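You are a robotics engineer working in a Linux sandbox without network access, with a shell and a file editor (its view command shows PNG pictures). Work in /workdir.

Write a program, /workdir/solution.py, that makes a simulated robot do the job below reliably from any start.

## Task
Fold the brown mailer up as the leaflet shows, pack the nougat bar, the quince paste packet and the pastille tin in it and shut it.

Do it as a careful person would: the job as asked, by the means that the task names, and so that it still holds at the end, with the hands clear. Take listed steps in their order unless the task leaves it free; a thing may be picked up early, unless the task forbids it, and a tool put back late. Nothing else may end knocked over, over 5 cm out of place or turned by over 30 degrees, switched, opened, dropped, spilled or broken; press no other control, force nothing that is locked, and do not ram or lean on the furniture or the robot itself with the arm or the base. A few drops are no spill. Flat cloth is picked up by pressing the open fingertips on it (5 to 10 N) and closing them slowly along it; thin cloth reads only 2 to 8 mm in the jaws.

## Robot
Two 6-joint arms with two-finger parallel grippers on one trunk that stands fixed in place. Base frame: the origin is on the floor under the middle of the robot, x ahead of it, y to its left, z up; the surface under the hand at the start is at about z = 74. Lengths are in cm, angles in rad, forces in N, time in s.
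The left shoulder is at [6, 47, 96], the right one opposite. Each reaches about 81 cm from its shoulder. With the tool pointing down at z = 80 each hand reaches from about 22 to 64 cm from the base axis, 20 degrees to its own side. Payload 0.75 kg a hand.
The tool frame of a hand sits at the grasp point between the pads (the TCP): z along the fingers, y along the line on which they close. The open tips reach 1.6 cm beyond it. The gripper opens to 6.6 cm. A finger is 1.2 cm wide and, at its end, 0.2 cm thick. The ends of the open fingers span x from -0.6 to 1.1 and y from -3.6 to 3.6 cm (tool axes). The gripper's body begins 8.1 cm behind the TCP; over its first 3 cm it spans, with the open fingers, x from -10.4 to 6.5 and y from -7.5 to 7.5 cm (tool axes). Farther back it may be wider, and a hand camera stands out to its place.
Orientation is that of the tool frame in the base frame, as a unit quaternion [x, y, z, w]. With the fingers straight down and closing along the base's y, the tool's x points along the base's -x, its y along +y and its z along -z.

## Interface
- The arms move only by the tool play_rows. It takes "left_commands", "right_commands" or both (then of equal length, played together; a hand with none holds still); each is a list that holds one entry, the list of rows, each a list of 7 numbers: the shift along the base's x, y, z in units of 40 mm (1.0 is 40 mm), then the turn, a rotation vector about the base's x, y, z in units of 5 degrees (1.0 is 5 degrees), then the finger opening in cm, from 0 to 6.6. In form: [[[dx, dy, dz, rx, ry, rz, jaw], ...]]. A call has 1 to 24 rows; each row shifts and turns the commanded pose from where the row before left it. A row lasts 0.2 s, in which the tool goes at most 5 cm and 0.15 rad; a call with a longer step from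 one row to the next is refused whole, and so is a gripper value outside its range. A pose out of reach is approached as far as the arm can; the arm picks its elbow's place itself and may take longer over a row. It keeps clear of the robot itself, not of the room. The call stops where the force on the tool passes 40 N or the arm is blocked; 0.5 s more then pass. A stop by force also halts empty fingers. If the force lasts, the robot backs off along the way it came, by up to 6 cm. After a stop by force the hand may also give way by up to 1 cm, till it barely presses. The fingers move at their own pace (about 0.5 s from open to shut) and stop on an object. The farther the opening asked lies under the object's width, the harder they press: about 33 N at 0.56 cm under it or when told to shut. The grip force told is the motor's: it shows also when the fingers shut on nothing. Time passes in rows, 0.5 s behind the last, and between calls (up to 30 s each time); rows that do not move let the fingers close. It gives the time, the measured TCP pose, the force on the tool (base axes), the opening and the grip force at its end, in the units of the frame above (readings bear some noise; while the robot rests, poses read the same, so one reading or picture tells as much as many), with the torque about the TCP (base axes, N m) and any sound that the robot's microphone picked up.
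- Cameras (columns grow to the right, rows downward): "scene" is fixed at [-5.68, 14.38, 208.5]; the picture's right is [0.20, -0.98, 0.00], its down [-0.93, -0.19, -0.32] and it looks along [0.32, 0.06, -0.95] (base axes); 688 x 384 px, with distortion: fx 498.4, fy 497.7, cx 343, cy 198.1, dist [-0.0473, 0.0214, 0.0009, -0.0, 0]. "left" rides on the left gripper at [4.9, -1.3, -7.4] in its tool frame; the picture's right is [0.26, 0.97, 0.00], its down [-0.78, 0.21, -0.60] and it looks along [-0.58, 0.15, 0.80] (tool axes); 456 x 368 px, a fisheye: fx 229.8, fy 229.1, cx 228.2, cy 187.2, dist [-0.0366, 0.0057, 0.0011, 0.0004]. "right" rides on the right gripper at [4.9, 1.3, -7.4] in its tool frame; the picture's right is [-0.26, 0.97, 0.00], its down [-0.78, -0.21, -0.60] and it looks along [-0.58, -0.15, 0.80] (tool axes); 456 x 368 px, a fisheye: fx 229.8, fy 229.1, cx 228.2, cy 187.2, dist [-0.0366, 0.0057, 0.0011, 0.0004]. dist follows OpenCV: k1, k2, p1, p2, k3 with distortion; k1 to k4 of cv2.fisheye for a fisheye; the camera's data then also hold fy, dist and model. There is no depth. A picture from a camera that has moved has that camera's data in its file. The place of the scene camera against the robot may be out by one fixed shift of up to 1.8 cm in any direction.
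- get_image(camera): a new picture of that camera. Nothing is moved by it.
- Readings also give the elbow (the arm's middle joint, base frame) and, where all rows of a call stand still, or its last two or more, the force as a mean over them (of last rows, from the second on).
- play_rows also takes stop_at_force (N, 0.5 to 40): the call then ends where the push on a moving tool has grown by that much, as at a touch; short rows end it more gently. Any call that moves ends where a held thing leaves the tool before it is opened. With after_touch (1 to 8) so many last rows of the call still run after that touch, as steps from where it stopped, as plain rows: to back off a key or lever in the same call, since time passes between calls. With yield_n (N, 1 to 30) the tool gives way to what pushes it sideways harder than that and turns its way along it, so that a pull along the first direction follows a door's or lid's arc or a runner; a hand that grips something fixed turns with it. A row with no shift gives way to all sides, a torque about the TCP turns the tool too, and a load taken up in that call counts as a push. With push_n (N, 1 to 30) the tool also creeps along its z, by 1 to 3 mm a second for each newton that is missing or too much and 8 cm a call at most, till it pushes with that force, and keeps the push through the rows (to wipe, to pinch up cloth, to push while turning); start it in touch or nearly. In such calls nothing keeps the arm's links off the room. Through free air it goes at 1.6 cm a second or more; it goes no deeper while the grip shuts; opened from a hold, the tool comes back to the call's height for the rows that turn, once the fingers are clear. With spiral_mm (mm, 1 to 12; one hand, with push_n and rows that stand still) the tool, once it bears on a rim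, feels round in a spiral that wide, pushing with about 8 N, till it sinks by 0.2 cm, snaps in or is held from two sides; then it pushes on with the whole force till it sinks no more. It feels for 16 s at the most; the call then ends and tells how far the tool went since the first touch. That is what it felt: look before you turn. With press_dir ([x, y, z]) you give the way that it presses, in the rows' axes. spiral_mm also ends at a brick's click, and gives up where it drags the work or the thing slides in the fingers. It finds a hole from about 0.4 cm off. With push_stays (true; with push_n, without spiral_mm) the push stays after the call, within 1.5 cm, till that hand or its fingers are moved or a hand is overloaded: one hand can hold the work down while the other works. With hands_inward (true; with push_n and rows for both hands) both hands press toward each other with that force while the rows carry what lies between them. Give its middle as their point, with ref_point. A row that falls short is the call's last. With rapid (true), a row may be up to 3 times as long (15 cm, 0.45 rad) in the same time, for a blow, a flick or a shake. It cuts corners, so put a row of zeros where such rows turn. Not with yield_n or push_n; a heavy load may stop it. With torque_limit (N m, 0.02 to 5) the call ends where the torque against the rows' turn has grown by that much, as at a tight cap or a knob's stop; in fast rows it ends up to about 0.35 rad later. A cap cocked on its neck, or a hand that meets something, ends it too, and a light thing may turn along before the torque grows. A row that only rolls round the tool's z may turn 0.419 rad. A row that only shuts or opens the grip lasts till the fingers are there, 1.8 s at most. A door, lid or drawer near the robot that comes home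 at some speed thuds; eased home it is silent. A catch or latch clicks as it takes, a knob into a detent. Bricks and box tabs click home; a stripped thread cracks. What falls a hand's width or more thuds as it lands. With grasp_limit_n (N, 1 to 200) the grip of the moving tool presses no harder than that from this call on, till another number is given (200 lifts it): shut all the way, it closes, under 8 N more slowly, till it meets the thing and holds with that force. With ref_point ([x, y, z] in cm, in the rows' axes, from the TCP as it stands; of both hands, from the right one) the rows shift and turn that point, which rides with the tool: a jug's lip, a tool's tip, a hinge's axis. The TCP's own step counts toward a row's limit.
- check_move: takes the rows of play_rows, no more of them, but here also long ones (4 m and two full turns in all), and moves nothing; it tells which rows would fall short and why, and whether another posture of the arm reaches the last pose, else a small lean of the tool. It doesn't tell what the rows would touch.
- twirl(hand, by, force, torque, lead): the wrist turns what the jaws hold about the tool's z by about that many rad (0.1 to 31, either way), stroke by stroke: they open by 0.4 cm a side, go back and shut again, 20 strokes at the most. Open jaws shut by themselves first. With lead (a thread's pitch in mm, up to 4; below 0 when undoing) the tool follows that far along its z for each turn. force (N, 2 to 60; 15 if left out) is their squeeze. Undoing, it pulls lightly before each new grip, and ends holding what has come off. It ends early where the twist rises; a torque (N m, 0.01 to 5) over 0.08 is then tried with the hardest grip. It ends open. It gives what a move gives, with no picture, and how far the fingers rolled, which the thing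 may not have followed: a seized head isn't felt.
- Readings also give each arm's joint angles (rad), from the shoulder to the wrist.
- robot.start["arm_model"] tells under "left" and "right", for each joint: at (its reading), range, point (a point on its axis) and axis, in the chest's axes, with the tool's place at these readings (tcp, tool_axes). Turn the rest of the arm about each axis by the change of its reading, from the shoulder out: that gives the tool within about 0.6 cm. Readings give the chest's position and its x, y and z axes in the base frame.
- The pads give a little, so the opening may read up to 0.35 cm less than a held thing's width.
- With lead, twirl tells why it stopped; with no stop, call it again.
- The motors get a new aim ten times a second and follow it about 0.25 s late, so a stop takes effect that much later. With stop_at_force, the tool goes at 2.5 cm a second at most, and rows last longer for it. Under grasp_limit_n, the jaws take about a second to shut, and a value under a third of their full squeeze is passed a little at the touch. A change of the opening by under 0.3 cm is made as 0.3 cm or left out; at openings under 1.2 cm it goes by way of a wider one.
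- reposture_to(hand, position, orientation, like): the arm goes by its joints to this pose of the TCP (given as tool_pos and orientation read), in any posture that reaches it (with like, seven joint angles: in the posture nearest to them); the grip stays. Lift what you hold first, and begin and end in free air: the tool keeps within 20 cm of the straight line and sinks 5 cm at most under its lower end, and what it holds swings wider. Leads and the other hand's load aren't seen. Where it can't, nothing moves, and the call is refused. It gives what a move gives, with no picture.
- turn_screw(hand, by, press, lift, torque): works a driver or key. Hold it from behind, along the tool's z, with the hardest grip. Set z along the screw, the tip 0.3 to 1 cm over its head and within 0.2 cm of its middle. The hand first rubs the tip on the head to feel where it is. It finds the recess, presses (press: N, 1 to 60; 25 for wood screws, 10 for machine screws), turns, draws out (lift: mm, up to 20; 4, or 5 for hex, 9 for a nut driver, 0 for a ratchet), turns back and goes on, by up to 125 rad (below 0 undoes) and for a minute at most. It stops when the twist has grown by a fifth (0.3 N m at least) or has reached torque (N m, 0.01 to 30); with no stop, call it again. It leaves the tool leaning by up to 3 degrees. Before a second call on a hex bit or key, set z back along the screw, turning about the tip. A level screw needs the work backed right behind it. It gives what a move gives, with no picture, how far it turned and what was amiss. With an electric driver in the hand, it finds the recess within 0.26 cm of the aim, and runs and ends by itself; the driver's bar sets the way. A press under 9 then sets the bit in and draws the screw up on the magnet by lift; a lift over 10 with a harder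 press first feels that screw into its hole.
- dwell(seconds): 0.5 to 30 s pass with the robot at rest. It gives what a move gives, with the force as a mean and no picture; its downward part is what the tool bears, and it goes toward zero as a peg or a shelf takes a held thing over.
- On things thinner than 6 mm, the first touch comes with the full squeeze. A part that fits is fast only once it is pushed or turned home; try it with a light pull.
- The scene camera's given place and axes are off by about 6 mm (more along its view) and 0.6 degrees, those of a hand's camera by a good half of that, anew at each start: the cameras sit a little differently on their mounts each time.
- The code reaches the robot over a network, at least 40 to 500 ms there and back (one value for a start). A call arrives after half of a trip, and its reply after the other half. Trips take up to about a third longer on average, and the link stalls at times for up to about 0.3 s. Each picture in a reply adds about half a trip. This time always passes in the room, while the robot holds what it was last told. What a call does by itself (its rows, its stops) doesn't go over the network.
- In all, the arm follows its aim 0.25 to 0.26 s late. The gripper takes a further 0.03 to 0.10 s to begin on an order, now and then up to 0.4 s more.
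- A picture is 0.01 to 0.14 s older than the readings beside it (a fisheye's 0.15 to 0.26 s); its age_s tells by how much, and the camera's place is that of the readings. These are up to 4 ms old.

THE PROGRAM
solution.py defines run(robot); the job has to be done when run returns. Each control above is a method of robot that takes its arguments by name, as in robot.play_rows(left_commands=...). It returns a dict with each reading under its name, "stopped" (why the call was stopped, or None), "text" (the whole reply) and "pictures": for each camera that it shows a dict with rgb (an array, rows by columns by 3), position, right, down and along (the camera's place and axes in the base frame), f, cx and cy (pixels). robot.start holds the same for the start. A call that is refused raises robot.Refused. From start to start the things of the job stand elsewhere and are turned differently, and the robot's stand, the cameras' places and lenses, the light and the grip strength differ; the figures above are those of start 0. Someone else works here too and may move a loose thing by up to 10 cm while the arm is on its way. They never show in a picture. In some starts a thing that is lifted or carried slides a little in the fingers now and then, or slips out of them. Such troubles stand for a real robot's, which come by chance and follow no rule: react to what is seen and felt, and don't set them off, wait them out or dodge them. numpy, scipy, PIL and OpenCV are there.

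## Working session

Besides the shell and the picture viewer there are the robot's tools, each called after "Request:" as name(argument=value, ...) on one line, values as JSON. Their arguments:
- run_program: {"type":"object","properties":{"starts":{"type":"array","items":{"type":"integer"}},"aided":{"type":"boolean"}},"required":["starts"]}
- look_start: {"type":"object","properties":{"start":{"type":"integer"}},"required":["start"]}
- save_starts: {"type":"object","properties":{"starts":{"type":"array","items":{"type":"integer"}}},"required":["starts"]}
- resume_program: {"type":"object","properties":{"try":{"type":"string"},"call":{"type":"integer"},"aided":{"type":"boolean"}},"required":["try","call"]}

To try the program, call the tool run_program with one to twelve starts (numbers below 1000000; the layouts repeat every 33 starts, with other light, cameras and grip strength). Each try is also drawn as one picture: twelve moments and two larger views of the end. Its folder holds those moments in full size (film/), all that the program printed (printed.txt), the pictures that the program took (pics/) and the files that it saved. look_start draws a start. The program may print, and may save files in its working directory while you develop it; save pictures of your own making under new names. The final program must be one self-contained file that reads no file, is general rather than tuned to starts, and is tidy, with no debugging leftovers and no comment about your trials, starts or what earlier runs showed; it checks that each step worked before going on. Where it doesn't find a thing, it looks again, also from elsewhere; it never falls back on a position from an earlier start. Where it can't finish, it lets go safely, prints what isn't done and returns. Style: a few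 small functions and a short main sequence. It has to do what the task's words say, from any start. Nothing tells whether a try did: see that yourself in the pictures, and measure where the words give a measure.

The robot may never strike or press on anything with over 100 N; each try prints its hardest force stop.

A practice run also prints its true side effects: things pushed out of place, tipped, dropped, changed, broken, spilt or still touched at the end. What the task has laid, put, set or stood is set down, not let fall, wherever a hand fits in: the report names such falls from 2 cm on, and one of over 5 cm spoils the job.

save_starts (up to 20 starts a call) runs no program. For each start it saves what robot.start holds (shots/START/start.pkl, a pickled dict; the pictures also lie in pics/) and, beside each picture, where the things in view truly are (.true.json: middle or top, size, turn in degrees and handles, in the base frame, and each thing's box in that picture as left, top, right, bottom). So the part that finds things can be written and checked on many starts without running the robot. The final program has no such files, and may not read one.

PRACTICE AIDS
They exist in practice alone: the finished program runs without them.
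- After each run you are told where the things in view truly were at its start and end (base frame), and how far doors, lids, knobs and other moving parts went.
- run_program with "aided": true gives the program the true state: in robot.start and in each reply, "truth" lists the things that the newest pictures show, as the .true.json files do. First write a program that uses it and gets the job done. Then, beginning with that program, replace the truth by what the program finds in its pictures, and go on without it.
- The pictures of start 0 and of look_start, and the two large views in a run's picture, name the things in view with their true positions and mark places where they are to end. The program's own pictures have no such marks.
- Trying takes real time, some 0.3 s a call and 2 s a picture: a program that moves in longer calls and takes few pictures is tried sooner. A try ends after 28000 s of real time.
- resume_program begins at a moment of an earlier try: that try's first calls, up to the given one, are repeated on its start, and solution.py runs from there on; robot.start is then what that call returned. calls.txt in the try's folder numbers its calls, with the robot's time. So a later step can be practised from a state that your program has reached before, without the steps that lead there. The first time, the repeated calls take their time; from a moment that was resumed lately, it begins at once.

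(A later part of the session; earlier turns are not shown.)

```bash
cd /workdir; ls; cat parts; wc -l *.py
```

```text
build.py
cam.py
comp.py
dev.py
exp.py
exp2.py
exp_.py
exp_main.py
fake.py
fing.py
fing2.py
fing3.py
fitfric.py
fitk.py
hands.py
jt.py
kin.py
l.sh
lg.sh
lib0.py
loc.py
log.txt
mk.py
mont.py
motion.py
old
parts
pics
pnp.py
prim.py
rq.py
runs
shots
sim.py
solution.py
start0
steps.py
tmp
top.py
vision.py
vt.py
motion.py vision.py hands.py steps.py dev.py exp.py
   930 build.py
    22 cam.py
    25 comp.py
    71 dev.py
    55 exp.py
    98 exp2.py
    98 exp_.py
    16 exp_main.py
    37 fake.py
    25 fing.py
    43 fing2.py
    11 fing3.py
    22 fitfric.py
    17 fitk.py
    98 hands.py
    15 jt.py
    25 kin.py
    80 lib0.py
    13 loc.py
     8 mk.py
    15 mont.py
   199 motion.py
    51 pnp.py
    36 prim.py
    10 rq.py
   188 sim.py
   932 solution.py
   269 steps.py
    12 top.py
   228 vision.py
    22 vt.py
  3671 total
```

```bash
cd /workdir; cat motion.py; cat hands.py
```

```text
from itertools import zip_longest

import numpy as np
import cv2
from scipy.optimize import least_squares
from scipy.spatial.transform import Rotation as Rot

X, Y, Z = np.eye(3)
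HANDS = ('left', 'right')
JOINTS = [0, 1, 3, 4, 5, 6]                 # the readings list one joint that is fixed
TIP = np.array([0.4, 0.0, 1.55])            # middle of the fingers' ends, in tool axes
SLACK = np.array([0.003, 0.016, 0.008, 0.002, 0.005, 0.002])   # lag of each joint by friction, rad
STIFF = np.array([350, 265, 227, 60, 60, 30]) * 100            # of each joint, N cm per rad


class Failed(Exception):
    pass


def unit(v):
    return np.asarray(v, float) / np.linalg.norm(v)


def turn(axis, deg):
    return cv2.Rodrigues(unit(axis) * np.radians(deg))[0]


def frame(z, y):
    z = unit(z)
    y = unit(y - z * np.dot(y, z))
    return np.column_stack([np.cross(y, z), y, z])


def rotvec(R):
    return Rot.from_matrix(R).as_rotvec()


class Arm:
    """Kinematics of one arm, and what it was last told."""

    def __init__(self, start, hand):
        model, chest = start['arm_model'][hand], np.array(start['chest position'])
        self.q0 = np.array(model['at'])[JOINTS]
        self.range = np.array(model['range'])[JOINTS]
        self.points = np.array(model['point'])[JOINTS] + chest
        self.axes = np.array([unit(model['axis'][j]) for j in JOINTS])
        self.cross = [np.cross(np.eye(3), a) for a in self.axes]
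        self.R0 = Rot.from_matrix(np.array(model['tool_axes']).T).as_matrix()
        self.tip0 = np.array(model['tcp']) + chest + self.R0 @ TIP
        self.hand = hand
        self.zero = np.zeros(6)             # true joint angles less their readings
        self.read(start)
        self.forget()

    def read(self, reply):
        R = Rot.from_quat(reply[self.hand + '_orientation']).as_matrix()
        q = np.array(reply[self.hand + '_joint angles'])[JOINTS]
        self.q = self.ik(reply[self.hand + '_tool_pos'] + R @ TIP, R, q)[0] if abs(q[4]) > 0.3 else q
        self.opening = reply[self.hand + '_opening']
        self.force = np.array(reply[self.hand + '_force'])

    def fk(self, q):
        R, t, points, axes = np.eye(3), np.zeros(3), [], []
        for a, K, p, d in zip(self.axes, self.cross, self.points, q - self.q0):
            points.append(R @ p + t)
            axes.append(R @ a)
            step = np.eye(3) + np.sin(d) * K + (1 - np.cos(d)) * K @ K
            t, R = t + R @ (p - step @ p), R @ step
        tip, axes = R @ self.tip0 + t, np.array(axes)
        return tip, R @ self.R0, np.vstack([np.cross(axes, tip - np.array(points)).T, axes.T])

    def ik(self, tip, R, q):
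        for _ in range(60):
            p, S, J = self.fk(q)
            miss = np.r_[tip - p, 20 * rotvec(R @ S.T)]
            if np.abs(miss).max() < 2e-3:
                break
            J[3:] *= 20
            d = np.linalg.solve(J.T @ J + 0.05 * np.eye(6), J.T @ miss)
            q = q + d * min(1, 0.3 / np.abs(d).max())
        return q, np.abs(miss).max()

    def posture(self, tip, R):
        """Joint angles for a pose, with the wrist bent the usual way; None if it is out of reach."""
        for roll, spin in ((0, 0), (0, 2), (0, -2), (1.5, -1), (-1.5, 1)):
            q, miss = self.ik(tip, R, np.array([0.8 if self.hand == 'right' else -0.8, 0.5, 1.3, roll, 1.2, spin]))
            if q[4] < 0:
                q = q * [1, 1, 1, 1, -1, 1] + [0, 0, 0, np.pi, 0, np.pi]
            q = (q + np.pi) % (2 * np.pi) - np.pi
            if miss < 0.1 and self.allows(q, 0.03):
                return q
        return None

    def allows(self, q, margin=0):
        return np.all(q - self.zero > self.range[:, 0] + margin) and np.all(q - self.zero < self.range[:, 1] - margin)

    def pose(self):
        return self.fk(self.q + self.zero)[:2]

    def forget(self):
        """Take the command to lie where the arm is, as it does at the start and after a stop."""
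        self.told = self.goal = self.turned = self.q    # the command, the same less friction, and where it last turned
        self.way = np.zeros(6)
        self.aim = (*self.pose(), min(6.6, self.opening), np.zeros(3))

    def settle(self):
        """In free air the readings tell where the command lies."""
        sliding = np.abs(self.goal - self.turned) > 0.01
        self.told = self.q + np.where(sliding, SLACK * self.way, np.clip(self.told - self.q, -SLACK, SLACK))
        self.goal = self.q

    def solve(self, poses):
        """Joint readings for these true poses, plus what the soft joints give under each push."""
        q, goals = self.q + self.zero, []
        for tip, R, _, push in poses:
            q, miss = self.ik(tip, R, q)
            if miss > 0.3 or not self.allows(q):
                raise Failed(f'the {self.hand} hand cannot reach {np.round(tip)} {miss:.1f} {q.round(2)}')
            goals.append(q - self.zero + push @ self.fk(q)[2][:3] / STIFF)
        return goals

    def rows(self, goals, poses):
        """Rows that lead the rubbing joints through these goals."""
        rows, (p0, R0, _) = [], self.fk(self.told)
        for goal, pose in zip(goals, poses):
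            change = goal - self.goal
            moved = (np.abs(change) > 0.003) | (change * self.way > 0)
            self.turned = np.where(moved & (change * self.way <= 0), self.goal, self.turned)
            self.way, self.goal = np.where(moved, np.sign(change), self.way), np.where(moved, goal, self.goal)
            self.told, self.aim = goal + SLACK * self.way, pose
            p, R, _ = self.fk(self.told)
            shift, spin = (p - R @ TIP) - (p0 - R0 @ TIP), rotvec(R @ R0.T)
            cut = min(1, 4.9 / (np.linalg.norm(shift) + 1e-9), 0.148 / (np.linalg.norm(spin) + 1e-9))
            rows.append([float(v) for v in (*shift * cut / 4, *np.degrees(spin) * cut / 5, np.clip(pose[2], 0, 6.6))])
            R1 = Rot.from_rotvec(spin * cut).as_matrix() @ R0
            p0, R0 = p0 - R0 @ TIP + shift * cut + R1 @ TIP, R1
        self.told = self.ik(p0, R0, self.told)[0]
        return rows


def spread(paths, step, angle):
    """Cut the hands' paths into common steps."""
    n = max(map(len, paths.values()))
    paths = {h: p + [p[-1]] * (n - len(p)) for h, p in paths.items()}
    out = {h: [] for h in paths}
    for k in range(1, n):
        legs = {h: (p[k - 1], p[k], rotvec(p[k][1] @ p[k - 1][1].T)) for h, p in paths.items()}
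        size = max(max(np.linalg.norm(b[0] - a[0]) / step, np.linalg.norm(w) / angle, np.linalg.norm(b[3] - a[3]) / 6)
                   for a, b, w in legs.values())
        for t in np.linspace(0, 1, 1 + max(1, int(size + 0.999)))[1:]:
            for h, (a, b, w) in legs.items():
                tip, jaw, push = (a[i] + (b[i] - a[i]) * t for i in (0, 2, 3))
                out[h].append((tip, Rot.from_rotvec(w * t).as_matrix() @ a[1], jaw, push))
    return out


class Body:
    """Both arms, moved by the true poses of their fingertips."""

    def __init__(self, robot):
        self.robot = robot
        self.arm = {h: Arm(robot.start, h) for h in HANDS}
        self.heard = ''

    def note(self, reply):
        for arm in self.arm.values():
            arm.read(reply)
        self.heard += reply['text']

    def move(self, paths, step=2.5, angle=0.11, rest=0, free=False, **options):
        """Take each hand through its waypoints (tip, R, jaw, push); None or a missing item stays as it was."""
        full = {h: [self.arm[h].aim] for h in paths}
        for h, path in paths.items():
            for point in path:
                full[h].append(tuple(a if b is None else b for a, b in zip_longest(full[h][-1], point)))
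        poses = {h: p + p[-1:] * rest for h, p in spread(full, step, angle).items()}
        goals = {h: self.arm[h].solve(p) for h, p in poses.items()}
        for k in range(0, len(next(iter(poses.values()))), 24):
            rows = {h + '_commands': [self.arm[h].rows(goals[h][k:k + 24], poses[h][k:k + 24])] for h in paths}
            reply = self.robot.play_rows(**rows, **options)
            self.note(reply)
            if reply['stopped'] or 'out of reach' in reply['text']:
                for h in paths:
                    self.arm[h].forget()
                raise Failed(f"a move was stopped: {reply['stopped'] or 'out of reach'}")
        for h in paths if free else ():
            self.arm[h].settle()

    def swing(self, hand, tip, R):
        """Waypoints to a pose by way of the joints, so that the wrist turns the way it can."""
        arm = self.arm[hand]
        q0, q1 = arm.q + arm.zero, arm.posture(tip, R)
        if q1 is None:
            raise Failed(f'the {hand} hand cannot reach {np.round(tip)}')
        path = []
        for t in np.linspace(0, 1, int(np.abs(q1 - q0).max() / 0.1) + 2)[1:]:
            p, S, _ = arm.fk(q0 + t * (q1 - q0))
            path.append((np.r_[p[:2], max(p[2], arm.aim[0][2] * (1 - t) + tip[2] * t)], S))
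        return path
SIDE = {'left': -1, 'right': 1}
OTHER = {'left': 'right', 'right': 'left'}


def tool(lean, tilt, eye=-Y):
    """Tool axes: the fingers lean `tilt` degrees off the vertical toward `lean`, the camera is on the side `eye`."""
    z = unit([*lean, 0]) * np.sin(np.radians(tilt)) - Z * np.cos(np.radians(tilt))
    return frame(z, np.cross(z, eye))


def polar(r, deg):
    return r * np.array([np.cos(np.radians(deg)), np.sin(np.radians(deg))])


def finger(point, R, jaw, side):
    """The waypoint that puts the tip of the finger toward `side` on a point."""
    return np.asarray(point, float) - R[:, 1] * np.sign(R[:, 1] @ side) * jaw / 2, R, jaw


class Hands(Body):
    """Moves in the mailer's frame. Points are given for the right hand, and mirrored for the left."""

    def __init__(self, robot):
        super().__init__(robot)
        self.x = unknown()
        for hand, arm in self.arm.items():
            self.x[hand + ' mount'] = camera_mount([View(hand, robot.start['pictures'][hand], arm)])

    def axes(self, hand):
        return turn(Z, self.x['pose'][3]) * [SIDE[hand], 1, 1]

    def at(self, hand):
        return (self.arm[hand].pose()[0] - self.x['pose'][:3]) @ self.axes(hand)

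    def aim(self, hand):
        return (self.arm[hand].aim[0] - self.x['pose'][:3]) @ self.axes(hand)

    def placed(self, hand, path):
        B, out = self.axes(hand), []
        for p, R, jaw, push in (tuple(w) + (None,) * (4 - len(w)) for w in path):
            out.append((None if p is None else self.x['pose'][:3] + B @ p,
                        None if R is None else B @ R * [1, SIDE[hand], 1], jaw, None if push is None else B @ push))
        return out

    def go(self, hand, *path, **how):
        self.move({hand: self.placed(hand, path)}, **how)

    def flight(self, hand, first, *path):
        tip, R, jaw, _ = self.placed(hand, [first])[0]
        return [(*w, jaw) for w in self.swing(hand, tip, R)] + self.placed(hand, path)

    def fly(self, hand, *path):
        """A quick move through free air."""
        self.move({hand: self.flight(hand, *path)}, step=4, angle=0.14, rest=1, free=True)

    def view(self, camera):
        return View(camera, self.picture(camera), self.arm.get(camera))

    def picture(self, camera):
        return self.robot.get_image(camera=camera)['pictures'][camera]

    def look(self, *hands, creases={}):
        """Find the mailer again: roughly from above, then closely with these hands' cameras."""
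        views = [self.view(c) for c in ('scene', *hands)]
        self.x, _ = fit(views[:1], self.x, {'pose': [2, 2, 0.001, 6]}, (12, 7, 4, 2.5))
        self.x, support = fit(views, self.x, {'pose': [0.5, 0.5, 0.001, 1.5], **creases}, (8, 4, 2.5))
        return support

    def calibrate(self):
        """Find the joints' offsets from pictures of the flat blank."""
        views = []
        for point, R in (((13, -3, 12), tool((-1, 0), 5)), ((17, 6, 7), tool((-1, 0), 40)),
                         ((14, 0, 10), tool((-1, 0.5), 15, (1, 0, 0)))):
            self.move({h: self.flight(h, (point, R, 6.6)) for h in HANDS}, step=4, angle=0.14, rest=1, free=True)
            views += [self.view(h) for h in HANDS]
        for hand in HANDS:
            self.x[hand + ' mount'] = camera_mount([v for v in views if v.name == hand])
        self.x, support = fit(views, self.x, {'pose': [1, 1, 0.001, 2], 'left joints': 0.03, 'right joints': 0.03},
                              (30, 20, 12, 6, 3, 2.5))
        for hand, arm in self.arm.items():
            arm.zero = self.x[hand + ' joints']
            arm.aim = arm.pose() + arm.aim[2:]
        self.x, _ = fit([self.view('scene')], self.x, {'scene': [1.3, 1.3, 1.3, 0.01, 0.01, 0.01]}, (16, 10, 6, 3, 2.5))
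        return support

    def hold(self, hand, u, v, R, force=18):
        """Press the card on the table with the shut fingers, and keep it so."""
        self.fly(hand, ((u, v, 10), R, 0), ((u, v, 3),))
        self.go(hand, ((u, v, 0.4),), (None, None, None, -force * Z), step=1.2)

    def away(self, *hands, by=(0, 0, 7)):
        """Take hands off the work, and to their own sides, from where their cameras see the mailer."""
        path = {}
        for hand in hands:
            start = self.aim(hand)
            path[hand] = self.placed(hand, [(None, None, None, 0 * Z), (start + 1.5 * unit(by),), (start + by,)])
        self.move(path)
        self.move({h: self.flight(h, ((17, -1, 14), tool((-1, 0), 22), 6.6)) for h in hands}, step=4, angle=0.14, rest=1, free=True)
```

```bash
cd /workdir; cat steps.py
```

```text
FLAT = {**dict.fromkeys(CREASES, 0.0), 'pose': np.zeros(4)}


def ramp(a, *knots):
    """Interpolate in a table whose first column is a."""
    return [np.interp(a, [k[0] for k in knots], column) for column in list(zip(*knots))[1:]]


def riding(panel, point, R, angles):
    """Where a point and axes given on the flat blank go when the creases take these angles."""
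    S, t = fold({**FLAT, **angles})[panel]
    return S @ point + t, S @ R


def drag(b, goal):
    """Slide the blank toward a pose, with a fingertip on each side flap."""
    R, start = tool((-1, 0.35), 18), b.x['pose']
    b.move({h: b.flight(h, ((14, 0, 7), R, 0), ((14, 0, 2.5),)) for h in HANDS}, step=4, angle=0.14, rest=1, free=True)
    path = {h: b.placed(h, [((14, 0, 1),), ((14, 0, 0.4),)]) for h in HANDS}
    for t in np.linspace(0, 1, 6):
        b.x['pose'] = start + t * (goal - start)
        for h in HANDS:
            path[h] += b.placed(h, [((14, 0, 0.4), R, 0, -7 * Z)])
    b.move(path, step=1.5, rest=1)
    b.show('dragged', 'left', False)  #dev
    b.move({h: b.placed(h, [(None, None, None, 0 * Z), ((14, 0, 2),), ((15, 0, 10), None, 6.6)]) for h in HANDS}, free=True)
    b.see(*HANDS)


def shift(b, x, y, yaw):
    goal = np.array([x, y, TABLE, yaw])
    for _ in range(3):
        if np.all(np.abs(b.x['pose'] - goal) < (0.8, 1.5, 1, 3)):
            return
        drag(b, goal)


def scoop(b, hand, edge, length, to, tilt, force):
    """Bend a panel up from the table: the outer finger is drawn against its edge with a light, steady force and rises."""
    R, (u, v) = tool((-1, 0), tilt), edge

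    def outer(out, z, jaw):
        return finger((u + out, v, z), R, jaw, X)

    b.fly(hand, outer(1, 6, 6.6), outer(0.6, 1.5, 6.6))
    b.see(hand)
    b.go(hand, outer(0.55, 0.8, 6.6), outer(0.55, 0, 6.6), (None, None, None, -3 * Z), outer(-0.5, 0, 4.4), step=0.5, rest=2)
    b.show('down', hand, False)  #dev
    start = b.aim(hand)
    b.go(hand, (None, None, 2.4), rest=3, grasp_limit_n=force)
    b.show(f'in {b.arm[hand].opening}', hand, False)  #dev
    arc = [polar(length, a) - (length + 0.9, 0.2) for a in np.linspace(32, to, 5)]
    b.go(hand, (None, None, None, -1.5 * Z), (None, None, None, 0 * Z), *[(start + z * Z,) for z in np.linspace(0.2, 1.4, 7)],
         *[outer(*p, 2.4) for p in arc], step=0.6)
    b.show(f'lift {tilt} {force} {b.arm[hand].opening}', hand, peek=True)  #dev
    b.go(hand, outer(*arc[-1], 4), outer(0, arc[-1][1], 6), outer(3, arc[-1][1] + 1, 6.6), free=True, grasp_limit_n=200)


def raise_edge(b, hand, panel, edge, length, to):
    for tilt, force in b.order((14, 4), (20, 6), (12, 6), (20, 4), (14, 8), (24, 5), (14, 3), (20, 8)):
        scoop(b, hand, edge, length, to, tilt, force)
        b.see(hand)
        b.show('off', hand)  #dev
        if riding(panel, (*edge, 0), np.eye(3), {c: b.x[c] for c in CREASES if c.startswith('right')} if hand == 'right' else
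                  {c.replace('left', 'right'): b.x[c] for c in CREASES if c.startswith('left')})[0][2] > 1.3:
            return
    raise Failed(f'the {panel} panel could not be lifted')


def place(b):
    b.calibrate()
    b.bias = b.x['pose'] - b.pose(); b.seed = int(abs(b.bias[3]) * 1e4); print('calib', b.bias, np.degrees(b.x['left joints']), np.degrees(b.x['right joints']))  #dev
    shift(b, 35, 3, -95)


def lift_wing(b):
    b.hold('left', 2, 14.5, tool((-1, 0.6), 34), 14)
    b.show('hold', 'left', False)  #dev
    raise_edge(b, 'right', 'right wing', (13.9, 18.6), 5.65, 48)
    b.away('left', by=(3, -3, 7))


GRIP = np.array([10.2, 16.3, CARD / 2]), turn(Z, 10) @ tool((-1, 0), 90)


def take_wing(b):
    """Pinch the right wing, which stands a little off the table."""
    p, R = riding('right wing', *GRIP, {'right wing': 40})

    def under(u, z):
        return finger((u, p[1] + (u - p[0]) * R[1, 2] / R[0, 2], z), R, 6.6, X)

    b.fly('right', under(15.4, 4), under(14.9, 1.6))
    b.go('right', under(14.6, 0.5), under(13.2, 0.5), under(p[0] + 0.6, 0.9), step=0.9)
    b.show('under', 'right')  #dev
    b.go('right', (p, R, 0), step=0.7, rest=2)
    b.show('pinch', 'right')  #dev


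def drop_wing(b):
    b.go('right', (None, None, 4.5), rest=1)
    b.go('right', (b.aim('right') - 7 * b.axes('right').T @ b.arm['right'].aim[1][:, 2],))


def crease_front(b):
    """Lift the rest of the blank by the wing while the front wall is held down, so that the wall stands off the table."""
    b.hold('left', -2, -10, tool((-1, 0), 14, X), 16)
    b.show('hold', 'left')  #dev
    b.see('right')
    take_wing(b)
    hinge = np.array([0, -5.65, CARD / 2])

    def lifted(a):
        p, R = riding('right wing', *GRIP, {'right wing': max(20, 40 - 0.4 * a)})
        return hinge + turn(X, a) @ (p - hinge), turn(X, a) @ R

    top = b.pick(66, 60)
    b.go('right', *map(lifted, np.linspace(0, top, 7)), rest=2)
    b.show(f'tilted {top}', 'right', peek=True)  #dev
    b.go('right', lifted(top * 0.55))
    b.away('left')
    b.go('right', *map(lifted, np.linspace(top * 0.55, 2, 5)))
    drop_wing(b)
    b.away('right', by=(0, 0, 3))
    b.see(*HANDS)
    b.show('out', 'right')  #dev


def fold_front(b):
    b.hold('left', -1, 2.3, tool((-1, 0), 36), 20)
    b.show('hold', 'left', False)  #dev

    def behind(a):
        r, low, tilt, jaw = ramp(a, (20, 6.2, 1.2, 0, 6.6), (45, 6.2, 1.3, 3, 6.6), (70, 5.6, 0.3, 10, 5), (110, 5, 0, 15, 3))
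        p = polar(r, a) + polar(CARD / 2, a - 90) - (0, low)
        return finger((3.5, -5.65 - p[0], p[1] + CARD / 2), turn(Y, 27) @ tool((0, 1), tilt, X), jaw, -Y)

    p, R, jaw = behind(b.x['front'] - 2)
    b.fly('right', (p + (0, -1.1, 7), R, jaw), (p + (0, -1.1, 1),))
    b.go('right', (p - 1.1 * Y,), *map(behind, np.linspace(b.x['front'] - 2, 95, 8)), step=1.2)
    b.show('front 95', 'right', peek=True)  #dev
    b.go('right', *map(behind, np.linspace(95, b.pick(141, 148), 6)), step=1, rest=3)
    b.show('front max', 'right', peek=True)  #dev
    b.go('right', *map(behind, (125, 105, 85)), step=2)
    b.away(*HANDS, by=(2, 0, 9))
    b.see(*HANDS)
    b.show('out', 'right')  #dev


def fold_back(b):
    """Carry the lid forward by its wing, which folds the back wall."""
    b.hold('left', -3, -2.2, tool((-0.6, 1), 15, Y), 22)
    b.show('hold', 'left', False)  #dev
    b.see('right')
    take_wing(b)

    def carried(back, lid, wing):
        return riding('right wing', *GRIP, {'back': back, 'lid': lid, 'right wing': wing})

    b.go('right', *[carried(a, *ramp(a, (0, 0, 40), (50, 0, 25), (72, 0, 18), (146, -74, -15))) for a in np.linspace(0, 146, 14)],
         step=1.5, rest=3)
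    b.show('back max', 'right', peek=True)  #dev
    b.go('right', carried(125, -68, -15), carried(105, -58, -12), carried(86, -44, -8), step=2)
    drop_wing(b)
    b.away(*HANDS, by=(2, 0, 8))
    b.see(*HANDS)
    b.show('out', 'right')  #dev


def fold_ear(b, hand, w):
    """Sweep an ear inward with the shut fingers; w is 1 at the back and -1 at the front."""
    def behind(a):
        p = polar(3.6, a) + polar(0.7 if a < 60 else 0.35, a - 90)
        return (9 + p[0], w * (5.65 - p[1]), 2.2), tool((-1, 0.25 if w > 0 else 0), 52), 0

    b.fly(hand, ((19, w * 8.6, 7), *behind(0)[1:]), ((16.5, w * 8.6, 2.5),))
    b.go(hand, ((12.6, w * 8.4, 2.2),), *map(behind, np.linspace(0, 140, 13)), step=1.5, rest=1)
    b.show('ear', hand, peek=True, at=(5, 0, 3), zoom=1.4)  #dev
    b.go(hand, behind(120), behind(90), ((14, w * 2.5, 2.5),), ((19, w * 2.5, 6),), free=True)


def fold_ears(b, hand):
    b.hold(OTHER[hand], 3.6, -0.5, tool((-1, 0), 26, (0.35, -1, 0)))
    b.show('hold', OTHER[hand], False)  #dev
    for w in (1, -1):
        fold_ear(b, hand, w)
    b.see(hand)
    b.show('out', hand, at=(5, 0, 3), zoom=1.4)  #dev


STAGGER = {'right': (-1, 24), 'left': (1, 6)}      # place along its wall and lean of each hand, which keep the two apart


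def tips(hand, P, Q):
    """The waypoint that puts the inner fingertip at P and the outer at Q, both given as (u, z)."""
    d = np.subtract(Q, P)
    tilt = np.degrees(np.arctan2(-d[1], d[0]))
    v, lean = ramp(tilt, (5, *STAGGER[hand]), (28, 0, 0))
    return (P[0] + d[0] / 2, v, P[1] + d[1] / 2), turn(Y, tilt) @ tool((0, 1), lean), np.hypot(*d)


def lift_flap(b, hand):
    raise_edge(b, hand, 'right inner', (22.92, 0), 6.42, 58)


def on_flap(outer, bend, along):
    """A place (u, z) on the outside of the inner wall, `along` from its crease."""
    return ((9.33, CARD / 2) + polar(6.51, outer) + polar(0.66, outer + bend / 2) + polar(along, outer + bend)
            + polar(CARD / 2, outer + bend - 90))


def round_wall(r, a):
    """The waypoint that puts the shut fingertips at this distance and angle from the outer wall's crease."""
    u, z = polar(r, a)
    return (9.5 + u, 0, z + CARD / 2), tool((-1, 0), 48), 0


def wall_grip(hand, out, tipped=0):
    """The pinch on a finished side wall, leaning `out` degrees outward, with the box tipped about that wall's foot."""
    S, foot, (v, lean) = turn(Y, tipped), np.array([9.5, 0, 0]), STAGGER[hand]
    return foot + S @ (-0.5, v, 2.4), S @ turn(Y, out) @ tool((0, 1), lean), 0


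def raise_wall(b, hand, tipping=False):
    """Get under the flap's edge and swing it up; then push the outer wall itself upright, and let it spring back.

    With `tipping`, the other hand, which has hold of the opposite wall, tips the box to bring that edge off the table."""
    chord = np.linalg.norm(on_flap(0, b.x[hand + ' top'] + b.x[hand + ' inner'], 6.42) - (9.5, 0))
    arc = [round_wall(chord - d, a) for d, a in ((0.6, 2.5), (1.2, 10), (1.6, 22), (2, 36), (2.3, 50), (2.4, 65), (2.4, 80))]
    b.fly(hand, round_wall(17, 15), round_wall(16, 7))
    if tipping:
        other = OTHER[hand]
        b.go(other, wall_grip(other, 5), wall_grip(other, 5, 11), step=1, angle=0.05, rest=1)
        b.show('tipped', hand, peek=True)  #dev
        b.go(hand, round_wall(15, 2.3), *arc[:3], step=1)
        b.go(other, wall_grip(other, 5), wall_grip(other, -7), step=1, angle=0.05, rest=1)
        b.show('level', hand, peek=True)  #dev
    b.go(hand, *(arc[3:] if tipping else [round_wall(14.5, 2.3)] + arc), step=1)
    b.show('swung', hand, peek=True)  #dev
    b.go(hand, round_wall(11, 60), round_wall(11.5, 30), round_wall(9, 11), round_wall(7, 12), step=2.5)
    b.show('under', hand, peek=True)  #dev
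    b.go(hand, *[round_wall(5.5, a) for a in (17, 30, 45, 60, 75, 88, 97)], step=1.1)
    b.show('pushed', hand, peek=True)  #dev
    b.go(hand, round_wall(5.6, 80), round_wall(5.6, 55))
    b.show('back', hand, peek=True)  #dev


def square_walls(b, hand):
    """Stand the front and back walls upright: lay the fingers on the folded ears and draw these together and down."""
    R = tool((-1, 0), 65, X)
    b.fly(hand, ((10, 0, 11), R, 6.2), ((7.9, 0, 8.5),))
    b.see(hand)
    b.go(hand, ((7.9, 0, 6.6),), (None, None, None, -4 * Z), step=0.7)
    b.show('on ears', hand, peek=True, eye=(-9, -24, 26), at=(-10, 0, 4), zoom=1.3)  #dev
    b.go(hand, ((6.6, 0, 6.1), None, 4, -5 * Z), ((5.4, 0, 5.5), None, 1.8, -8 * Z), ((5.2, 0, 5.2), None, 0, -12 * Z), step=0.4, rest=2)
    b.show(f'squared {b.arm[hand].opening}', hand, peek=True, eye=(-9, -24, 26), at=(-10, 0, 4), zoom=1.3)  #dev


def roll(b, hand):
    """Carry the flap up, over and down with one finger while the other backs the outer wall; then pinch the two walls."""
    kw = dict(eye=(9, -24, 26), at=(10 * SIDE[hand], 0, 4), zoom=1.3, peek=True)  #dev
    path = [round_wall(5.8, 70), round_wall(5.8, 86), tips(hand, (10, 7.6), (10.6, 5.8))]
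    for outer, bend, along, z in ((88, 45, 3, 5.8), (88, 70, 3.2, 5.2), (88, 95, 3.3, 4.7), (88, 120, 3.4, 4), (88, 145, 3.7, 3.4),
                                  (89, 165, 4.1, 2.9)):
        path.append(tips(hand, on_flap(outer, bend, along), polar(z, outer) + (9.5, CARD / 2)))
    for k in range(0, 9, 3): b.go(hand, *path[k:k + 3], step=0.7); b.show('roll', hand, **kw)  #dev
    b.heard = ''
    b.go(hand, wall_grip(hand, -7), rest=4)
    b.show(f'pinch {b.arm[hand].opening}', hand, **kw)  #dev
```

```bash
cd /workdir; cat vision.py
```

```text
TABLE = 74.0
CARD = 0.27


def panels():
    """The blank's panels as (parent, outline), in cm with u to the right and v toward the lid.

    Outlines run anticlockwise and begin with their crease."""
    found = {
        'base': (None, [(-9.33, -5.65), (9.33, -5.65), (9.33, 5.65), (-9.33, 5.65)]),
        'front': ('base', [(9, -5.65), (-9, -5.65), (-9, -12.1), (9, -12.1)]),
        'back': ('base', [(-9, 5.65), (9, 5.65), (9, 12.14), (-9, 12.14)]),
        'lid': ('back', [(-8.25, 12.14), (8.25, 12.14), (8.25, 23.1), (-8.25, 23.1)]),
        'tuck': ('lid', [(-7.85, 23.1), (7.85, 23.1), (7.75, 27.6), (7.1, 28.7), (5.9, 29.15), (-5.9, 29.15),
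                         (-7.1, 28.7), (-7.75, 27.6)])}
    ear = [(9, 12.0), (9, 6.0), (14.35, 6.05), (14.35, 10.35), (12.2, 11.7)]
    half = {
        'outer': ('base', [(9.33, 5.8), (9.33, -5.8), (15.84, -5.8), (15.84, 5.8)]),
        'top': ('outer', [(15.84, 5.45), (15.84, -5.45), (16.5, -5.45), (16.5, 5.45)]),
        'inner': ('top', [(16.5, 5.4), (16.5, -5.4), (22.92, -5.1), (22.92, 5.1)]),
        'front ear': ('front', [(u, -v) for u, v in ear[1::-1] + ear[:1:-1]]),
        'back ear': ('back', ear),
        'wing': ('lid', [(8.25, 22.65), (8.25, 12.55), (9.5, 12.7), (10.6, 13.3), (11.9, 14.3), (13, 15.7),
                         (13.9, 17.1), (13.9, 20.6)])}
    for name, (parent, outline) in half.items():
        mirrored = [(-u, v) for u, v in outline[1::-1] + outline[:1:-1]]
        for side, points in (('right ', outline), ('left ', mirrored)):
            found[side + name] = (side + parent if parent in half else parent, points)
    return {name: (parent, np.array(points, float)) for name, (parent, points) in found.items()}


PANELS = panels()
CREASES = list(PANELS)[1:]


def rim(outline, gap=0.5):
    """Points along an outline, with the outward normal at each."""
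    points, normals = [], []
    for a, b in zip(outline, np.roll(outline, -1, 0)):
        n = max(1, int(np.linalg.norm(b - a) / gap))
        t = unit(b - a)
        points += [(*(a + (b - a) * (k + 0.5) / n), 0) for k in range(n)]
        normals += [(t[1], -t[0], 0)] * n
    return np.array(points), np.array(normals)


RIMS = {name: rim(outline) for name, (_, outline) in PANELS.items()}


def fold(x):
    """Where each panel lies, as (R, t) for points of the flat blank, given the pose and the creases in x."""
    u, v, z, yaw = x['pose']
    place = {'base': (turn(Z, yaw), np.array([u, v, z]))}
    for name in CREASES:
        parent, outline = PANELS[name]
        R, t = place[parent]
        hinge, bend = np.array([*outline[0], CARD / 2]), turn([*(outline[1] - outline[0]), 0], x[name])
        place[name] = R @ bend, t + R @ (hinge - bend @ hinge)
    return place


def cast(place, eye, points):
    """The first panel on the way from the eye to each point: how far (1 is at the point), and its normal."""
    near, normal = np.full(len(points), np.inf), np.zeros((len(points), 3))
    for name, (R, t) in place.items():
        outline = PANELS[name][1]
        origin, rays = (eye - t) @ R, (points - eye) @ R
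        far = (CARD / 2 - origin[2]) / (rays[:, 2] + 1e-12)
        hits = origin[:2] + rays[:, :2] * far[:, None]
        edges = np.roll(outline, -1, 0) - outline
        inward = np.c_[-edges[:, 1], edges[:, 0]] / np.linalg.norm(edges, axis=1)[:, None]
        first = np.all(hits @ inward.T > (outline * inward).sum(1) - 0.12, axis=1) & (far > 0) & (far < near)
        near[first], normal[first] = far[first], R[:, 2]
    return near, normal


class View:
    """One picture, with the readings that place its camera."""

    def __init__(self, name, picture, arm=None):
        self.name, self.data, self.arm = name, picture, arm
        self.at = np.array(picture['position'], float)
        self.axes = np.array([picture[k] for k in ('right', 'down', 'along')], float).T
        self.rgb = cv2.GaussianBlur(np.asarray(picture['rgb'], np.float32), (0, 0), 0.7)
        self.light = self.rgb.mean(-1)
        self.warm = (self.rgb[..., 0] - self.rgb[..., 2]) / (self.rgb.sum(-1) + 15)
        if arm:
            self.q, self.opening = arm.q, arm.opening
            tip, R, _ = arm.fk(arm.q)
            self.at, self.axes = (self.at - tip) @ R, R.T @ self.axes

    def camera(self, x):
        """The camera's place and axes in the base frame."""
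        if not self.arm:
            return self.at + x['scene'][:3], Rot.from_rotvec(x['scene'][3:]).as_matrix() @ self.axes
        tip, R, _ = self.arm.fk(self.q + x[self.name + ' joints'])
        return tip + R @ (self.at + x[self.name + ' mount']), R @ self.axes

    def project(self, camera, points):
        a, b, depth = np.moveaxis((points - camera[0]) @ camera[1], -1, 0)
        k = self.data['dist']
        if self.data['model'] == 'fisheye':
            r = np.hypot(a, b) + 1e-9
            t = np.arctan2(r, depth)
            scale = t * np.polyval([k[3], k[2], k[1], k[0], 1], t * t) / r
            a, b = a * scale, b * scale
        else:
            a, b = a / depth, b / depth
            r2 = a * a + b * b
            scale = np.polyval([k[4], k[1], k[0], 1], r2)
            a, b = (a * scale + 2 * k[2] * a * b + k[3] * (r2 + 2 * a * a),
                    b * scale + 2 * k[3] * a * b + k[2] * (r2 + 2 * b * b))
        return np.stack([a * self.data['f'] + self.data['cx'], b * self.data['fy'] + self.data['cy']], -1)

    def across(self, camera, points, along, outward):
        """The pixels of points on an edge, and the edge's outward normal in the picture."""
        pixels = self.project(camera, points)
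        t = self.project(camera, points + 0.05 * along) - pixels
        normal = t[:, ::-1] * [1, -1] / (np.linalg.norm(t, axis=1)[:, None] + 1e-9)
        out = ((self.project(camera, points + 0.05 * outward) - pixels) * normal).sum(1)
        return pixels, normal * np.where(out < 0, -1, 1)[:, None]

    def profiles(self, image, pixels, normal, reach):
        """The image just inside and just outside of each place up to `reach` pixels across an edge."""
        steps = np.arange(-reach - 1.5, reach + 1.6, 0.5)
        grid = (pixels[:, None] + normal[:, None] * steps[:, None]).astype(np.float32)
        values = cv2.remap(image, grid[..., 0], grid[..., 1], cv2.INTER_LINEAR)
        return steps[3:-3], values[:, :-6], values[:, 6:]


def finger_edges(opening):
    """Points on the outline of the two fingers' ends from TIP, the way along it and the way out of it."""
    found = []
    for s in (-1, 1):
        near, far = (np.array([x, s * (opening / 2 - 0.07), 1.35]) - TIP for x in (0.98, -0.04))
        for p, along, out, span in ((far, near - far, (0, -s, 1), np.linspace(0.2, 0.8, 7)),
                                    (near, (0.18, s * 0.5, -1), (1, s, 0), np.linspace(0.3, 3, 9)),
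                                    (far, (-0.35, s * 0.09, -1), (-1, -s, 0), np.linspace(0.3, 3, 9))):
            found += [(p + np.array(along) * t, along, out) for t in span]
    return np.array(found, float).transpose(1, 0, 2)


def camera_mount(views):
    """How far a hand's camera sits off its stated place, from where the open fingers show."""
    shift = np.zeros(3)
    for reach in (24, 16, 10, 5, 3):
        found = []
        for view in views:
            points, along, out = finger_edges(view.opening)
            pixels, normal = view.across((view.at + shift, view.axes), points, along, out)
            steps, inside, outside = view.profiles(view.light, pixels, normal, reach)
            step = (outside - inside) / (outside + inside + 60)
            good = step.max(1) > 0.05
            found.append((view, points[good], (pixels + normal * steps[step.argmax(1), None])[good], normal[good]))

        def misses(s):
            return np.concatenate([((v.project((v.at + s, v.axes), p) - seen) * n).sum(1) for v, p, seen, n in found] + [s])
        shift = least_squares(misses, shift, loss='cauchy', f_scale=max(0.6, reach / 5)).x
    return shift


def card_edges(view, x, reach, names=PANELS):
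    """Match the panels' edges that should show with steps of colour or shade in the picture.

    Gives for each edge point its panel, its place on the blank, the matched pixel, the normal there and a weight."""
    place, camera = fold(x), view.camera(x)
    which = np.concatenate([[list(PANELS).index(n)] * len(RIMS[n][0]) for n in names])
    flat, out = (np.vstack([RIMS[n][k] for n in names]) for k in (0, 1))
    R, t = (np.array([place[n][k] for n in PANELS])[which] for k in (0, 1))
    out, face = np.einsum('nij,nj->ni', R, out), R[:, :, 2]
    sight = np.einsum('nij,nj->ni', R, flat) + t - camera[0]
    flat[:, 2] = CARD * (((sight * out).sum(1) > 0) == ((sight * face).sum(1) < 0))
    points = np.einsum('nij,nj->ni', R, flat) + t
    along, distance = np.cross(face, out), np.linalg.norm(sight, axis=1)
    aside = np.cross(sight, along)
    aside *= (np.sign((aside * out).sum(1)) / np.linalg.norm(aside, axis=1))[:, None]
    pixels, normal = view.across(camera, points, along, aside)
    behind, other = cast(place, camera[0], points + aside * 0.4)
    hidden = (1 - cast(place, camera[0], points + aside * 0.2)[0]) * distance > 0.8
    free, stepped = np.isinf(behind), np.abs((other * face).sum(1)) < 0.87
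    steps, inside, outside = view.profiles(view.warm, pixels, normal, reach)
    _, lit, beyond = view.profiles(view.light, pixels, normal, reach)
    card = (inside > 0.07) & (inside < 0.33) & (lit > 25)
    colour = (inside - outside) / 0.05 * (outside < 0.11) * (beyond > 0.62 * lit)
    shade = np.abs(lit - beyond) / (lit + beyond + 10) / 0.04 * (outside > 0.07) * (outside < 0.33)
    score = np.where(free[:, None], colour, shade) * card
    best = (np.minimum(score, 4 + 0.1 * score) * (1 - 0.3 * (steps / reach) ** 2)).argmax(1)
    shown = ~hidden & (free | stepped) & (view.profiles(view.light, pixels, normal, 0)[1][:, 0] > 12)
    weight = (score[np.arange(len(best)), best] > 1) * np.where(free, 1, 0.4)
    return [a[shown] for a in (which, flat, pixels + normal * steps[best, None], normal, weight)]


def fit(views, x, spread, reaches=(14, 8, 4, 2.5)):
    """Adjust the entries of x that `spread` names, with their uncertainties, till the model lies on the pictures.

    Gives the new x and the number of edge points that agree with it."""
    sizes = np.cumsum([np.size(x[k]) for k in spread])[:-1]
    scale = np.concatenate([np.broadcast_to(s, np.size(x[k])) for k, s in spread.items()])

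    def state(d):
        return {**x, **{k: x[k] + part.reshape(np.shape(x[k])) for k, part in zip(spread, np.split(d * scale, sizes))}}

    def misses(d):
        y = state(d)
        place = fold(y)
        R, t = (np.array([place[n][k] for n in PANELS]) for k in (0, 1))
        return np.concatenate([((view.project(view.camera(y), np.einsum('nij,nj->ni', R[which], flat) + t[which])
                                 - seen) * normal).sum(1) for view, (which, flat, seen, normal, _) in found])

    d = np.zeros(len(scale))
    for reach in reaches:
        found = [(view, card_edges(view, state(d), reach)) for view in views]
        weight = np.concatenate([edges[4] for _, edges in found])
        miss = misses(d)
        J = np.array([(misses(d + step) - miss) / 0.01 for step in np.eye(len(d)) * 0.01]).T
        start, width = d, reach
        for _ in range(12):
            width = max(0.8, reach / 6, width * 0.7)
            trust = 0.15 * weight / (1 + ((miss + J @ (d - start)) / width) ** 2) ** 2 / width
            d = np.linalg.solve(J.T * trust @ J + np.eye(len(d)), J.T * trust @ (J @ start - miss))
    return state(d), int(((np.abs(misses(d)) < 1.5) & (weight > 0)).sum())


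def unknown():
    x = {name: 0.0 for name in CREASES}
    for hand in HANDS:
        x.update({hand + ' joints': np.zeros(6), hand + ' mount': np.zeros(3)})
    return {**x, 'scene': np.zeros(6), 'pose': np.array([0, 0, TABLE, 0.0])}
```

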